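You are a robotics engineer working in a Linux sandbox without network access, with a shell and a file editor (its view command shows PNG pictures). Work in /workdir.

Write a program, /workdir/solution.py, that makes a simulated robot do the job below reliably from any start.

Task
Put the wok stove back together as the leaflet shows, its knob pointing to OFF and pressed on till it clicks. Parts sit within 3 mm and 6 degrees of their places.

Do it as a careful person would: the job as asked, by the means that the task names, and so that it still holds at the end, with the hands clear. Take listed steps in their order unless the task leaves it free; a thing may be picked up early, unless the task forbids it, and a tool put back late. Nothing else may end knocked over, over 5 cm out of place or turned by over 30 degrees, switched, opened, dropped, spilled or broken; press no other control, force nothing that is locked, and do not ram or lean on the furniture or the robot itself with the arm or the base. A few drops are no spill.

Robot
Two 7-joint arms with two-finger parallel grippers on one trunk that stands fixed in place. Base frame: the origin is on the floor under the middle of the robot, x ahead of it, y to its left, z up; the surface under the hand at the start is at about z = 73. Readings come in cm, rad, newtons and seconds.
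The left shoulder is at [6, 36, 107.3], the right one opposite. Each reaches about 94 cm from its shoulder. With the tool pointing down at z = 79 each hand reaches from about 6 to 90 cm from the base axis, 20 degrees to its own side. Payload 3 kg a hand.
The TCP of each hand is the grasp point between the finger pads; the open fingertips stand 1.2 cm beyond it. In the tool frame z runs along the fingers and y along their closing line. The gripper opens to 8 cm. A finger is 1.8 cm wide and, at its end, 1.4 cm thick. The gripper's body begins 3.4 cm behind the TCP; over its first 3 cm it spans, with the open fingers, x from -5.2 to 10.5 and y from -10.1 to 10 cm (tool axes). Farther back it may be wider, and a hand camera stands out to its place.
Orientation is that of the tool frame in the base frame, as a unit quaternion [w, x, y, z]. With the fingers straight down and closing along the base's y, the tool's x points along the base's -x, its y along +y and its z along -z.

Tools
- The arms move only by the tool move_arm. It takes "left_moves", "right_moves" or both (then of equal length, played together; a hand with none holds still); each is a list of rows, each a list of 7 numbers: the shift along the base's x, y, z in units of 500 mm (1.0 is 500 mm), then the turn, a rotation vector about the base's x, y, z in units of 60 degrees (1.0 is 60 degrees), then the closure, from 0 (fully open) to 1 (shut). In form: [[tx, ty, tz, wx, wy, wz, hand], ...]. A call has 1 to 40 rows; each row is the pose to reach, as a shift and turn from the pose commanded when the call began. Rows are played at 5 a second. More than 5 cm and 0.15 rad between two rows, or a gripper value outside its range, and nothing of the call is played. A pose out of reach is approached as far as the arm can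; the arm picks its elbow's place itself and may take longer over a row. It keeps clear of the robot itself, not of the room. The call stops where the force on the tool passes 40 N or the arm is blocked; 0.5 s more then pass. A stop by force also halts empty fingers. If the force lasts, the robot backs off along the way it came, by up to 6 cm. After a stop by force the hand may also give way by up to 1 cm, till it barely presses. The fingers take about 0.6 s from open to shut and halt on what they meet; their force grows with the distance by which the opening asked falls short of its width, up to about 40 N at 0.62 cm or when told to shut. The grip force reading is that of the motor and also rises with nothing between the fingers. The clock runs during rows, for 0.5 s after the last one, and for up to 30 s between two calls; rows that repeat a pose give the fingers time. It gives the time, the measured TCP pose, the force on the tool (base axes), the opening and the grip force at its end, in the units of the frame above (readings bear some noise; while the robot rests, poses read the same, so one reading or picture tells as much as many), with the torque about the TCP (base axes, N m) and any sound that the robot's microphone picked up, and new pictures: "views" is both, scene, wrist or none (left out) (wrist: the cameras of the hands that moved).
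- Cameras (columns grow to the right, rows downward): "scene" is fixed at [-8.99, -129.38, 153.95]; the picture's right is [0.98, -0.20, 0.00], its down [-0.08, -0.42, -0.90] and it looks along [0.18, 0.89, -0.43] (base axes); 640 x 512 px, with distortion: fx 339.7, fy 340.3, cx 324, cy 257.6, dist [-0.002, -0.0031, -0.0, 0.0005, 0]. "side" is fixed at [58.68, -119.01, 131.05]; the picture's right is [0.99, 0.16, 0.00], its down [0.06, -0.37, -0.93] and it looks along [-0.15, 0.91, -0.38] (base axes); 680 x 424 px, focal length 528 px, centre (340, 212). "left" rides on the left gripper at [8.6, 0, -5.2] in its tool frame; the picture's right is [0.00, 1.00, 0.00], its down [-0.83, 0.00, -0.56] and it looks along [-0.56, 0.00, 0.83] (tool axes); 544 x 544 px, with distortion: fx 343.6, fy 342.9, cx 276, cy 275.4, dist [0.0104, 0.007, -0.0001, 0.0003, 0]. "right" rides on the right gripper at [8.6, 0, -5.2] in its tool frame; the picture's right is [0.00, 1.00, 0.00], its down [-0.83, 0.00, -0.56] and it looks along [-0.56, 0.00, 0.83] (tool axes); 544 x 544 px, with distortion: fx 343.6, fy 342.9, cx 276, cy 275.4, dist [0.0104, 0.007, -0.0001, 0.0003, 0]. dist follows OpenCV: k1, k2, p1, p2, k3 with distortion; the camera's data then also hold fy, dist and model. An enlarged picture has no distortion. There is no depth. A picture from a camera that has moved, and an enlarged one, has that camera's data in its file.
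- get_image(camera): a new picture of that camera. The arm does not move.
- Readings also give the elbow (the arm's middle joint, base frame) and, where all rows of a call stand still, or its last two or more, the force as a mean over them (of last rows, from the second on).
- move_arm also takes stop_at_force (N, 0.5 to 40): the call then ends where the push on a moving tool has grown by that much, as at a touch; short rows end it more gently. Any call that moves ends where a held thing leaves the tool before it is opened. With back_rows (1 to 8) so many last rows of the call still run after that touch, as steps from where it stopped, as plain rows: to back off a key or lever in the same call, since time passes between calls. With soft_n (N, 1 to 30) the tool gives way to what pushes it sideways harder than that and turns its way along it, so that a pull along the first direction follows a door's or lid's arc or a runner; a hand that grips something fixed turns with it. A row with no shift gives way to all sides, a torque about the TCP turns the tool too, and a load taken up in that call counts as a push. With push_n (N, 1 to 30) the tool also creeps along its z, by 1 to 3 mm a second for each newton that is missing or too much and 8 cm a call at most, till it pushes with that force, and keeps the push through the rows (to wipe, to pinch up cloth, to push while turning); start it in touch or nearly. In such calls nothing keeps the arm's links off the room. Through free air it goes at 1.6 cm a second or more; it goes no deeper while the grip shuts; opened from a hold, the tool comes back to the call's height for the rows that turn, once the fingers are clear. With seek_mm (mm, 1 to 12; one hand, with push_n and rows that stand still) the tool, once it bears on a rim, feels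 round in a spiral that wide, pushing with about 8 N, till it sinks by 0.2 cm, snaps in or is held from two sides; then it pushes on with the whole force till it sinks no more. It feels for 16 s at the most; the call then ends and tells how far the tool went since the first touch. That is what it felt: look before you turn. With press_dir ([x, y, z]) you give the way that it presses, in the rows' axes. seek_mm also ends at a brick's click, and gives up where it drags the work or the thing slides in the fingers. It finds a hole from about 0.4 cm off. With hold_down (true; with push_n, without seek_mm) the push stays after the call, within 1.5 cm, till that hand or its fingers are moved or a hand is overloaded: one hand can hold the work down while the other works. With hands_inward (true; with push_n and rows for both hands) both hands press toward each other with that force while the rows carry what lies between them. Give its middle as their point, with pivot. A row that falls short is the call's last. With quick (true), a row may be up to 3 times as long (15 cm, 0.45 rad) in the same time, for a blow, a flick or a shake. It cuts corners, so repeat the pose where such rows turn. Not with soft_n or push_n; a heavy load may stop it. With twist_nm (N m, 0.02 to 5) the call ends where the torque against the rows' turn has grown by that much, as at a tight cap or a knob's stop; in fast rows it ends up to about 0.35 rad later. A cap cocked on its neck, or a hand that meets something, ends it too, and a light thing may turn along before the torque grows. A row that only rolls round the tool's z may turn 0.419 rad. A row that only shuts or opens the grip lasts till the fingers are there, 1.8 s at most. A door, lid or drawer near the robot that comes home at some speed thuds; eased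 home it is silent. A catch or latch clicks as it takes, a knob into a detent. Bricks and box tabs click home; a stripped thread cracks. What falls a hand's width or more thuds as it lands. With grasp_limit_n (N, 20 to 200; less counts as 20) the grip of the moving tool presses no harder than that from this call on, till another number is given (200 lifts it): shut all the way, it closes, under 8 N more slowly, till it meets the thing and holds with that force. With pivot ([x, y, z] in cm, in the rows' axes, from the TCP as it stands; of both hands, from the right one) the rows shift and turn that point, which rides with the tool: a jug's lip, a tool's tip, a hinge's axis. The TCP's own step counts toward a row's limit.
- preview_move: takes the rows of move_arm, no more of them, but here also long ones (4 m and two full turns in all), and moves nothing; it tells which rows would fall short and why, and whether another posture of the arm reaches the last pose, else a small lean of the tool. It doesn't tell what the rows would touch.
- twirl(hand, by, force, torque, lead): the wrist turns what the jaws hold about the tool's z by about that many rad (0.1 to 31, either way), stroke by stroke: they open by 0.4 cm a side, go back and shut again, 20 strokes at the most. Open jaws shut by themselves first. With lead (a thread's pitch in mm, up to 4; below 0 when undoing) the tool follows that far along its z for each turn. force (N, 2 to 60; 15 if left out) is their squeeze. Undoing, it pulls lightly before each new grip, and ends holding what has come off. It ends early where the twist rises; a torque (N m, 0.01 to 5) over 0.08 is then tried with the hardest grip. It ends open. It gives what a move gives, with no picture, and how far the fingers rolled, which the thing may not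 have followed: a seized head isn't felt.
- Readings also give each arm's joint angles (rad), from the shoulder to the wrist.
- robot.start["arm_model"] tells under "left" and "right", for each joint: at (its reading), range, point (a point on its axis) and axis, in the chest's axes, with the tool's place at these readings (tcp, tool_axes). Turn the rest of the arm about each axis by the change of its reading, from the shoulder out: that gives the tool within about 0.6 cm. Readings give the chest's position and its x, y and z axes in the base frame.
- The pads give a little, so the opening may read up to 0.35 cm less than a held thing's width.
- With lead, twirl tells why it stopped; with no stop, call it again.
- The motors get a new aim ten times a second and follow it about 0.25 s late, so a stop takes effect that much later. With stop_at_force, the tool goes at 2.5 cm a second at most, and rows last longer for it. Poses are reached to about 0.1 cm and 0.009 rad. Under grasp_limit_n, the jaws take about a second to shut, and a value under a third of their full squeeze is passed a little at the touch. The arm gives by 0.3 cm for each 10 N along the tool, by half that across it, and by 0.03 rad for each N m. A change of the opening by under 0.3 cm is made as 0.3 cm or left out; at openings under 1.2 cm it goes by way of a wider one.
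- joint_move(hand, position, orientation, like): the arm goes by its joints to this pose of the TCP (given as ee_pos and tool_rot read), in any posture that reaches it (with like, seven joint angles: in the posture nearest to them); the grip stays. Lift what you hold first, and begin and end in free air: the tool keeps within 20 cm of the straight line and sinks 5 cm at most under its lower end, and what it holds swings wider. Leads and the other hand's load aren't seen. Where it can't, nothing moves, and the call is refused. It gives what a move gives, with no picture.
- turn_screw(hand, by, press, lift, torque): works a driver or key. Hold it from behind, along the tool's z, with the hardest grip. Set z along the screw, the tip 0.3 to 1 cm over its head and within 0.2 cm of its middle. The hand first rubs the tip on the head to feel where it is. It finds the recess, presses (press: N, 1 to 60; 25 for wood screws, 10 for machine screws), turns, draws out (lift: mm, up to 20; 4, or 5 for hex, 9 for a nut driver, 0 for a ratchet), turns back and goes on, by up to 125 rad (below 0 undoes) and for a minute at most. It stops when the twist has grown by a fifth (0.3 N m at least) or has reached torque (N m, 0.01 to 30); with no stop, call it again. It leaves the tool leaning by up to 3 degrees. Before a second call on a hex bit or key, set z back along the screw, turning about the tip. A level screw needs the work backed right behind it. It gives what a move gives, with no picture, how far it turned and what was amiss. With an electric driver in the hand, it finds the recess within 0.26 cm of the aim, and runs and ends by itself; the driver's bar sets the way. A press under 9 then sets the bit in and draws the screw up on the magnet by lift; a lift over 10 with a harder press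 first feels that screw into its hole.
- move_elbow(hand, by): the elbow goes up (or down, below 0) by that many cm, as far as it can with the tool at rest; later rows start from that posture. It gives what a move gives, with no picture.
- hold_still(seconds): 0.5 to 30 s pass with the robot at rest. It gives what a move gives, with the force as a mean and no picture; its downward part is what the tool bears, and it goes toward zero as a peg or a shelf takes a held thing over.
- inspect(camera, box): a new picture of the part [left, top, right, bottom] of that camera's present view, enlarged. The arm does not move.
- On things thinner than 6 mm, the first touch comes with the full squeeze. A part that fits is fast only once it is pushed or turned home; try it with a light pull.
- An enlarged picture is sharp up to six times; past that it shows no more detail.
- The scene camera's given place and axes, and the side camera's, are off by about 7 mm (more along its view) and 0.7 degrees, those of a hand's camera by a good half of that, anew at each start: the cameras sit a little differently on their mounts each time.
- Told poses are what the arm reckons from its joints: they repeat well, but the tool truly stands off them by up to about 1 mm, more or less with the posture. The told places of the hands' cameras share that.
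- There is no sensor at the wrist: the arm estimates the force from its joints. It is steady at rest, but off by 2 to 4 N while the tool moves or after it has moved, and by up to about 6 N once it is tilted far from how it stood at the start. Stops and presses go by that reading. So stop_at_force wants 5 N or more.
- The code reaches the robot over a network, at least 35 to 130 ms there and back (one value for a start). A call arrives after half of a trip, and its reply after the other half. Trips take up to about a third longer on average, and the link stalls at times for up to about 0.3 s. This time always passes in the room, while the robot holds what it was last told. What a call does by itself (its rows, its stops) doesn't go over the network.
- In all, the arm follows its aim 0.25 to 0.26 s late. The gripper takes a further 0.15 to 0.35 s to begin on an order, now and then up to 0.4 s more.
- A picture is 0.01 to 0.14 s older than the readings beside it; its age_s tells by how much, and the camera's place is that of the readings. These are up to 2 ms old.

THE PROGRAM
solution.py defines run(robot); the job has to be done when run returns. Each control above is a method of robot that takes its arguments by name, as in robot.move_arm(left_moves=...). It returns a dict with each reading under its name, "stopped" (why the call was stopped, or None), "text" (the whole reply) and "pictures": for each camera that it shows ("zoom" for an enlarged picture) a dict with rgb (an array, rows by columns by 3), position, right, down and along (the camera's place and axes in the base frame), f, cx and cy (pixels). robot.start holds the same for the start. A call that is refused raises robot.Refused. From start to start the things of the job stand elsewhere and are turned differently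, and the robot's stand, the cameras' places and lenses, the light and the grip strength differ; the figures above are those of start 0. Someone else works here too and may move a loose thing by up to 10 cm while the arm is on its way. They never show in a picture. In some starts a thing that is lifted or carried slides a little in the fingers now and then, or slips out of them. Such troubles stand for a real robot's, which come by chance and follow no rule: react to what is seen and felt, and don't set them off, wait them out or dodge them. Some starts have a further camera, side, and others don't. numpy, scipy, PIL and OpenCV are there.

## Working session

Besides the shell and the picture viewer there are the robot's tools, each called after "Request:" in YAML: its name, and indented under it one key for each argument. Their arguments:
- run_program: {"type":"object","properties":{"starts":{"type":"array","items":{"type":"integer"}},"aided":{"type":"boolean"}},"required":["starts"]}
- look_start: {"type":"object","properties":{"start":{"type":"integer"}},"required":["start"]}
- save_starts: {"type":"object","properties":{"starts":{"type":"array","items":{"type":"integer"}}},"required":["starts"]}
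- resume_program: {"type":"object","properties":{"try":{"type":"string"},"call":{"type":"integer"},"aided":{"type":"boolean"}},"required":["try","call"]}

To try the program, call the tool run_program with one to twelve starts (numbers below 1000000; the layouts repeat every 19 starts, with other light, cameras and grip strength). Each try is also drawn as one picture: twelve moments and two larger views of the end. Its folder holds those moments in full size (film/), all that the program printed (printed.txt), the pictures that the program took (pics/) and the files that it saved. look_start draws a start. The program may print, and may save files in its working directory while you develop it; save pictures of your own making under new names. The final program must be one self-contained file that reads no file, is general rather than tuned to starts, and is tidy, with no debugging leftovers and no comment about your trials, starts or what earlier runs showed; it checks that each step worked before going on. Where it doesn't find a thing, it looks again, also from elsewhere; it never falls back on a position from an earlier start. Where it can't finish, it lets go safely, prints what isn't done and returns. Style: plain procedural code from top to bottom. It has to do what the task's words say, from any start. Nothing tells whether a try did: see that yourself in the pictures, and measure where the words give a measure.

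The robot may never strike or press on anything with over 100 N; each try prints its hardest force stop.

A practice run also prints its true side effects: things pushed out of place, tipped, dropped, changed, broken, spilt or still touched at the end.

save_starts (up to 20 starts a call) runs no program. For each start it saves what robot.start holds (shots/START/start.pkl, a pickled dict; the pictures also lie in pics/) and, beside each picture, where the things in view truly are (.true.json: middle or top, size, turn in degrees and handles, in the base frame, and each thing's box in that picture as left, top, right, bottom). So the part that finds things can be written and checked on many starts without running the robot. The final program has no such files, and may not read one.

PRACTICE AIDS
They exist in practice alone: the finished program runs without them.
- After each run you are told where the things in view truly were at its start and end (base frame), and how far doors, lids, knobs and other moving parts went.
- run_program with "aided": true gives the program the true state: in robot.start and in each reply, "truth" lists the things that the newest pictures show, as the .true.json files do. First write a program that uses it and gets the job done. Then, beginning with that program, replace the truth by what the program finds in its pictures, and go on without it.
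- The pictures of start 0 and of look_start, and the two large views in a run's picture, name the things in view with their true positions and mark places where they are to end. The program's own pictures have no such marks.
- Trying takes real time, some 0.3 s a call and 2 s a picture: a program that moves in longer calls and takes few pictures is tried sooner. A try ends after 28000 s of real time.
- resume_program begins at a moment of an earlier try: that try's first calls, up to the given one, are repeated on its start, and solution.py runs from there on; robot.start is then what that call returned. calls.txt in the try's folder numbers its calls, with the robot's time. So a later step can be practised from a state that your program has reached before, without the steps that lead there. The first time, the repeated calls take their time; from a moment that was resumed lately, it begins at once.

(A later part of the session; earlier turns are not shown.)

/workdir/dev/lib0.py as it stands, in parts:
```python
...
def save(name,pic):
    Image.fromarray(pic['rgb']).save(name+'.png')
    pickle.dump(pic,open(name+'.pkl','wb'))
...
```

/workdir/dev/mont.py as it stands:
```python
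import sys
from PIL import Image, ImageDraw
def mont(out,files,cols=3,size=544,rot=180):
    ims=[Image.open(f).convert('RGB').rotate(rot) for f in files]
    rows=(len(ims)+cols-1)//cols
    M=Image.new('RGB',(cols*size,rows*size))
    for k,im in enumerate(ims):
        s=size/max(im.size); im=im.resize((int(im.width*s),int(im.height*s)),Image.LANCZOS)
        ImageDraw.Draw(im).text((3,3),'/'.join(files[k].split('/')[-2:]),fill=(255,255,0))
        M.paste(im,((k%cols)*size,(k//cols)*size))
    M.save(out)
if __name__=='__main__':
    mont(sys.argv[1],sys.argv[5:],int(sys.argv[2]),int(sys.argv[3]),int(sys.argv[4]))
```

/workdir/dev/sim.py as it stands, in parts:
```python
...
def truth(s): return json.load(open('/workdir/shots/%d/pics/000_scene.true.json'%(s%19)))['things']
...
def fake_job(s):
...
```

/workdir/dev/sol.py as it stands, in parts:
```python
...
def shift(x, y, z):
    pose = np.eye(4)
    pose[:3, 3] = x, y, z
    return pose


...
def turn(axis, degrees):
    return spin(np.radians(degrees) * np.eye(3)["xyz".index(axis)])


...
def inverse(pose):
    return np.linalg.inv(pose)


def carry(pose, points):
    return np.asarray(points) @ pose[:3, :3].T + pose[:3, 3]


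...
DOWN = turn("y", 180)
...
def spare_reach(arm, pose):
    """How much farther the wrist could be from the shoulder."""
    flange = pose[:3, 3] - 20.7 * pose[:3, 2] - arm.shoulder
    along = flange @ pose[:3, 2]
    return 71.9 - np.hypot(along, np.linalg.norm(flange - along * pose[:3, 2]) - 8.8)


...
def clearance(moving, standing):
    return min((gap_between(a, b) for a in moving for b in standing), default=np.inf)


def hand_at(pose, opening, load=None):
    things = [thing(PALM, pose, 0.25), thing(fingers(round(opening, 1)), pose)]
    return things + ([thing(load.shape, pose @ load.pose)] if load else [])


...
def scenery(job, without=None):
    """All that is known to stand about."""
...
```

Request:
run_program:
  starts: [81]

```text
start 81: the program ran to its end; ended at 643 s after 401 calls; force stops 0; side effects: st knob is still touched; picture: runs/029_start81/film.png
truly, at the start (base frame, cm): drip pan middle [82.8, 34.3, 75.0], turned -15.0 degrees; burner base middle [87.8, -17.5, 76.5], turned -90.0 degrees; flame ring middle [87.8, -30.5, 74.9], turned -90.0 degrees; ring cap middle [71.7, -38.0, 74.6], turned -89.0 degrees; burner crown middle [78.4, -14.8, 75.5], turned 88.0 degrees; centre cap middle [58.9, 5.4, 74.0], turned -60.0 degrees; wok support middle [68.6, 39.0, 78.8], turned 0.0 degrees; wok support middle [68.6, 33.5, 78.8], turned 0.0 degrees; wok support middle [68.6, 28.0, 78.8], turned 0.0 degrees; wok support middle [68.6, 22.5, 78.8], turned 0.0 degrees; gas knob middle [62.4, -25.2, 75.4], turned 91.0 degrees; wok stove middle [77.9, 3.0, 78.6], turned -90.0 degrees; blue draining board middle [77.3, 3.0, 74.5], turned -90.0 degrees
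truly, at the end (base frame, cm): drip pan middle [79.2, 3.0, 82.0], turned -60.0 degrees; burner base middle [79.1, 3.0, 83.6], turned -90.0 degrees; flame ring middle [79.1, 3.1, 84.3], turned -59.0 degrees; ring cap middle [79.1, 3.0, 85.0], turned -75.0 degrees; burner crown middle [79.0, 3.0, 85.5], turned 29.0 degrees; centre cap middle [79.0, 3.0, 86.9], turned -58.0 degrees; wok support middle [72.8, -3.4, 85.8], turned -135.0 degrees; wok support middle [72.8, 9.4, 85.8], turned 135.0 degrees; wok support middle [85.5, 9.4, 85.8], turned 45.0 degrees; wok support middle [85.5, -3.4, 85.8], turned -45.0 degrees; gas knob middle [40.0, -42.0, 107.2], turned 77.0 degrees
Not done: the gas knob would not go into its seat
```

```bash
cd /workdir && sed -n '/SEATED centre cap/,$p' runs/029_start81/log.txt | cut -c1-170
```

```text
[261 395s] SEATED centre cap [-0.11  0.    0.04] t0.4 h0.5
[261 395s] plan wok support left w1.0 cost 11.0 yaw -0 lean 30 [-2.   -0.    7.99] reach 25.1 (1.2s)
[264 401s]   measure wok support [0.79] OK [69.66 22.6  74.2 ] t0.0 h-0.1 moved [-0.04  0.02  0.  ] 0.0deg
[264 401s] plan wok support left w1.0 cost 11.0 yaw -0 lean 30 [-2.    0.    7.99] reach 25.2 (1.2s)
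[267 406s]   measure wok support [0.7, 0.7] OK [69.67 22.62 74.2 ] t0.0 h0.0 moved [ 0.01  0.03 -0.  ] 0.0deg
[271 414s] PICKED wok support 0.99
[274 419s]   measure wok support [0.81] OK [84.28 -6.12 85.07] t0.5 h-45.1 moved [-0.03  0.01  0.06] 0.5deg
[275 419s]   stove 0.90 [79.03  3.14 81.2 ] t0.0 h-0.1 moved [-0.03  0.03  0.  ]
[278 422s]   measure wok support [0.8] OK [84.26 -6.11 83.97] t0.2 h-45.1 moved [ 0.04 -0.   -0.01] 0.2deg
[279 422s]   stove 0.87 [79.04  3.1  81.2 ] t0.0 h-0.0 moved [ 0.01 -0.04  0.  ]
[281 429s] lower short 0.03 off [ 0.06 -0.05  0.03] yaw -45 reach 1.7
[286 435s]   measure wok support [0.67, 0.67] OK [86.35 -4.27 81.2 ] t0.0 h-45.0 moved [ 0.1  -0.15 -0.  ] 0.0deg
[286 435s] SEATED wok support [ 0.18 -0.04  0.  ] t0.0 h0.0
[286 435s] plan wok support left w1.0 cost 8.7 yaw -180 lean 40 [-0.   0.   7.3] reach 25.0 (0.9s)
[290 445s]   measure wok support [0.71, 0.71] OK [69.66 28.12 74.2 ] t0.0 h-0.0 moved [-0.04  0.04 -0.  ] 0.0deg
[290 445s] plan wok support left w1.0 cost 7.8 yaw -180 lean 40 [0.  0.  7.3] reach 25.1 (0.8s)
[293 450s]   measure wok support [0.82] OK [69.63 28.11 74.2 ] t0.0 h0.0 moved [-0.03 -0.01 -0.  ] 0.0deg
[297 458s] PICKED wok support 0.99
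[300 462s]   measure wok support [0.79] OK [84.26 12.39 84.48] t0.8 h45.4 moved [ 0.03  0.15 -0.51] 0.8deg
[301 462s]   stove 0.76 [78.9   3.04 81.2 ] t0.0 h0.1 moved [-0.14 -0.06 -0.  ]
[307 472s] lower short -0.14 off [ 0.01 -0.02 -0.14] yaw -135 reach 1.1
[312 479s]   measure wok support [0.69, 0.69] OK [86.17 10.33 81.2 ] t0.0 h45.2 moved [ 0.07  0.07 -0.  ] 0.0deg
[312 479s] SEATED wok support [ 0.1 -0.  -0. ] t0.0 h0.1
[312 479s] plan wok support left w1.0 cost 1.8 yaw 0 lean 0 [-0. -0.  7.] reach 16.6 (0.0s)
[316 488s]   measure wok support [0.84] OK [69.73 39.09 74.2 ] t0.0 h-0.1 moved [0.01 0.01 0.  ] 0.0deg
[316 488s] plan wok support left w1.0 cost 0.9 yaw -0 lean 0 [0. 0. 7.] reach 16.6 (0.0s)
[319 492s]   measure wok support [0.83] OK [69.74 39.12 74.2 ] t0.0 h-0.1 moved [0.01 0.03 0.  ] 0.0deg
[323 499s] PICKED wok support 0.99
[327 507s]   measure wok support [0.92] OK [69.48 -2.19 84.95] t0.2 h-134.8 moved [-0.22  0.02  0.  ] 0.3deg
[328 507s]   stove 0.85 [78.99  3.1  81.2 ] t0.0 h-0.0 moved [0.09 0.06 0.  ]
[331 510s]   measure wok support [0.92] OK [69.73 -2.13 83.96] t0.3 h-134.8 moved [-0.02  0.01 -0.01] 0.2deg
[332 510s]   stove 0.82 [78.98  3.09 81.2 ] t0.0 h-0.0 moved [-0.01 -0.    0.  ]
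[338 520s] lower short -0.01 off [ 0.01 -0.01 -0.01] yaw -135 reach 3.5
[343 527s]   measure wok support [0.83] OK [71.81 -4.1  81.2 ] t0.0 h-135.0 moved [ 0.05  0.02 -0.  ] 0.0deg
[343 527s] SEATED wok support [-0.04  0.02 -0.  ] t0.0 h0.1
[343 527s] survey (64, -1, 0, -15)
[347 539s] missing ['wok support']
[347 539s] survey (80, -12, 170, -35)
[350 546s] missing ['wok support']
[350 546s] survey (80, 12, -170, -35)
[356 562s]   measure wok support [0.63, 0.63] OK [69.7  33.64 74.2 ] t0.0 h0.1 moved [-0.16  0.15 -0.  ] 0.0deg
[356 562s] missing []
[356 562s] plan wok support left w1.0 cost 1.9 yaw -180 lean 0 [-0.  0.  7.] reach 16.7 (0.0s)
[359 568s]   measure wok support [0.87] OK [69.69 33.61 74.2 ] t0.0 h0.1 moved [-0.01 -0.03 -0.  ] 0.0deg
[359 568s] plan wok support left w1.0 cost 1.8 yaw -180 lean 0 [-0.  0.  7.] reach 16.7 (0.0s)
[362 572s]   measure wok support [0.82] OK [69.65 33.61 74.2 ] t0.0 h0.1 moved [-0.04  0.   -0.  ] 0.0deg
[366 579s] PICKED wok support 0.99
[370 586s]   measure wok support [0.73] OK [69.7   8.54 83.61] t0.6 h135.0 moved [-0.11  0.22 -1.36] 0.6deg
[371 586s]   stove 0.67 [79.04  3.07 81.2 ] t0.0 h-0.0 moved [ 0.05 -0.02  0.  ]
[377 597s] lower short 0.03 off [-0.04 -0.02  0.03] yaw -45 reach 10.0
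[382 603s]   measure wok support [0.74] OK [71.85 10.28 81.2 ] t0.0 h134.9 moved [ 0.02 -0.01 -0.  ] 0.0deg
[382 603s] SEATED wok support [-0.02 -0.01 -0.  ] t0.0 h-0.1
[382 603s] plan gas knob right w3.8 cost 1.2 yaw 1 lean 0 [ 0.  -0.   1.9] reach 22.1 (0.5s)
[386 613s]   measure gas knob [0.95] OK [ 62.43 -25.11  74.23] t0.4 h-89.0 moved [-0.07  0.04  0.08] 0.1deg
[386 613s] plan gas knob right w3.8 cost 1.2 yaw 1 lean 0 [ 0.  -0.   1.9] reach 22.3 (0.5s)
[389 617s]   measure gas knob [0.92] OK [ 62.44 -25.13  74.23] t0.5 h-88.9 moved [ 0.01 -0.02  0.  ] 0.1deg
[393 624s] PICKED gas knob 3.74
[395 632s] OPENING CHANGED 3.74 3.67 [66.04  3.09 87.01] t179.7 h0.3
[397 634s]   measure gas knob [0.82] OK [66.06  3.1  84.47] t0.3 h77.7 moved [ 0.01 -0.04 -0.14] 0.4deg
[398 634s]   stove 0.76 [79.1   3.05 81.2 ] t0.0 h-0.0 moved [ 0.06 -0.02  0.  ]
[401 643s] cpu 50
```

```bash
cd /workdir/dev
cat > t27.py <<'E'
from sim import *
from scipy.optimize import minimize
job=fake_job(4)
for it in job.items[:4]: it.seated=True
it=job.items[4]; print(it.pose[:3,3],job.board[:3,3])
def pose(v,c): return shift(*(c+v[:3]))@turn('z',v[3])@turn('y',-v[4])@turn('x',v[5])@DOWN
st=scenery(job,it)
for mode in ('grasp','push'):
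 for y in (-3.8,-8,-12,-16):
  c=np.array([87,y,73+2.6])
  for arm in job.arms[:1]:
    best=None
    for yaw in (180,):
      def con(v):
        P=pose(v,c); op=5.0 if mode=='grasp' else 8.0
        return clearance(hand_at(P,op),st)-0.1
      def con2(v):
        P=pose(v,c)
        if mode=='grasp':
            # the pads must reach the crown: point on its axis 0.6 below top inside pad rectangle
            q=carry(inverse(P),c+[0,0,-0.6]); return np.array([0.6-abs(q[0]),0.9-q[2],0.05-abs(q[1]),25-abs(v[5])])
        q=carry(inverse(P),c+[0,2.05,-0.5]); return np.array([0.8-abs(q[0]),1.1-q[2],0.05-abs(abs(q[1])-4)])
      for l,r in ((-20,0),(-25,15),(-25,-15)):
        v0=np.array([0,0 if mode=='grasp' else -2,0.3,yaw,l,r],float)
        S=np.array([1,1,1,10,10,10.])
        R=minimize(lambda u:-spare_reach(arm,pose(u*S,c)),v0/S,method='COBYLA',constraints=[dict(type='ineq',fun=lambda u:con(u*S)),dict(type='ineq',fun=lambda u:con2(u*S))],options=dict(maxiter=500,rhobeg=0.4))
        if R.maxcv<0.03 and (best is None or R.fun<best.fun): best=R
    print(mode,y,arm.hand,None if best is None else ('%.2f'%-best.fun,best.x*S))
E
OMP_NUM_THREADS=1 timeout 550 python3 t27.py
```

```text
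[87.  -3.8 73. ] [67.3 -2.  74.2]
grasp -3.8 right None
grasp -8 right None
grasp -12 right ('-1.23', array([  0.48,  -0.45,   0.26, 172.25,  -4.35, -24.04]))
grasp -16 right ('4.74', array([ -0.01,  -0.4 ,   0.37, 168.49, -29.28, -23.01]))
push -3.8 right None
push -8 right None
push -12 right ('1.16', array([  1.36,  -1.95,  -0.06, 192.18, -24.43, -12.45]))
push -16 right ('5.13', array([ -0.71,  -2.13,  -0.01, 161.66, -27.36, -13.27]))
```

```bash
cd /workdir/dev && python3 - <<'E'
from sim import *
for s in range(19):
    T=truth(s); b=[t for t in T if 'board' in t['name']]; l=[t for t in T if 'leaf' in t['name']]; st=[t for t in T if t['name']=='wok stove'][0]
    if l: print(s,np.array(l[0]['centre'])-st['centre']+[0.6,0,4.4],{k:v for k,v in l[0].items() if k not in('name','centre','box')})
E
ls ../shots/4/pics; python3 -c "
from PIL import Image
im=Image.open('/workdir/shots/4/pics/000_scene.png'); print(im.size); im.crop((300,190,560,380)).resize((1300,950),Image.LANCZOS).save('/tmp/a.png')"
```

```text
0 [ 27.  -30.   12.1] {'size': [42.0, 19.3, 26.5], 'yaw': -90.0, 'tilt': 0, 'foot_top_z': [73.0, 99.5]}
4 [ 27.  -30.   12.1] {'size': [42.0, 19.3, 26.5], 'yaw': -90.0, 'tilt': 0, 'foot_top_z': [73.0, 99.5]}
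9 [ 27.  -30.   12.1] {'size': [42.0, 19.3, 26.5], 'yaw': -90.0, 'tilt': 0, 'foot_top_z': [73.0, 99.5]}
15 [ 27.  -30.   12.1] {'size': [42.0, 19.3, 26.5], 'yaw': -90.0, 'tilt': 0, 'foot_top_z': [73.0, 99.5]}
17 [ 27.  -30.   12.1] {'size': [42.0, 19.3, 26.5], 'yaw': -90.0, 'tilt': 0, 'foot_top_z': [73.0, 99.5]}
000_left.json
000_left.png
000_left.true.json
000_right.json
000_right.png
000_right.true.json
000_scene.json
000_scene.png
000_scene.true.json
000_side.json
000_side.png
000_side.true.json
(640, 512)
```

View /tmp/a.png

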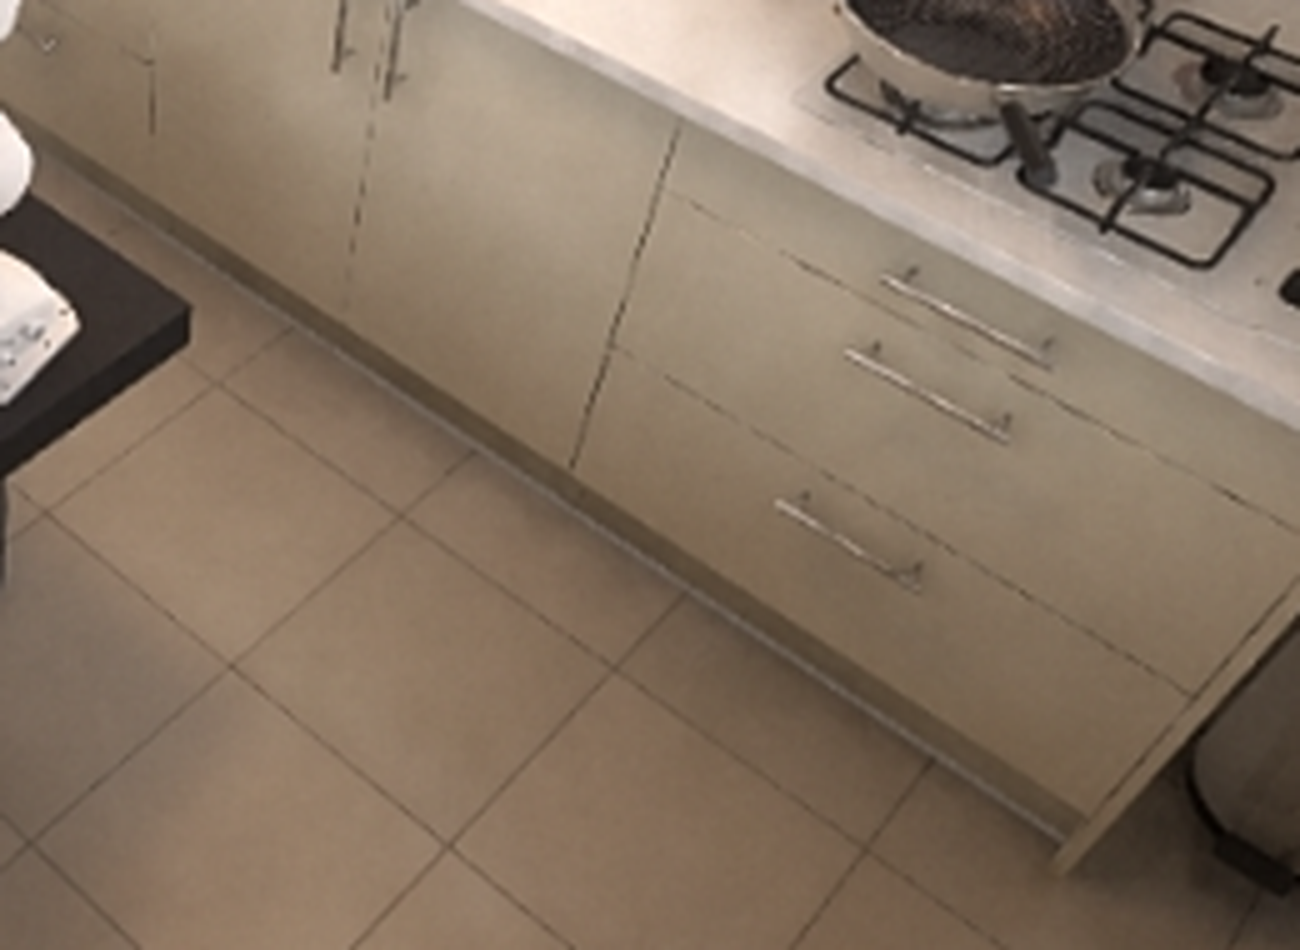

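```bash
cd /workdir && ls runs/023_start42/ | grep -i crown; ls runs/023_start42/pics | tail -12 | tr '\n' ' '; python3 dev/mont.py /tmp/a.png 3 600 180 $(ls runs/023_start42/pics/*.png | tail -6)
```

```text
d030_burner_crown.jpg
d032_burner_crown.jpg
d033_burner_crown.jpg
d034_burner_crown.jpg
d035_burner_crown.jpg
d164_burner_crown.jpg
d166_burner_crown.jpg
v030_burner_crown.pkl
v032_burner_crown.pkl
v033_burner_crown.pkl
v034_burner_crown.pkl
v035_burner_crown.pkl
v164_burner_crown.pkl
v166_burner_crown.pkl
178_zoom.json 178_zoom.png 179_zoom.json 179_zoom.png 191_zoom.json 191_zoom.png 194_zoom.json 194_zoom.png 195_zoom.json 195_zoom.png 197_zoom.json 197_zoom.png 
```

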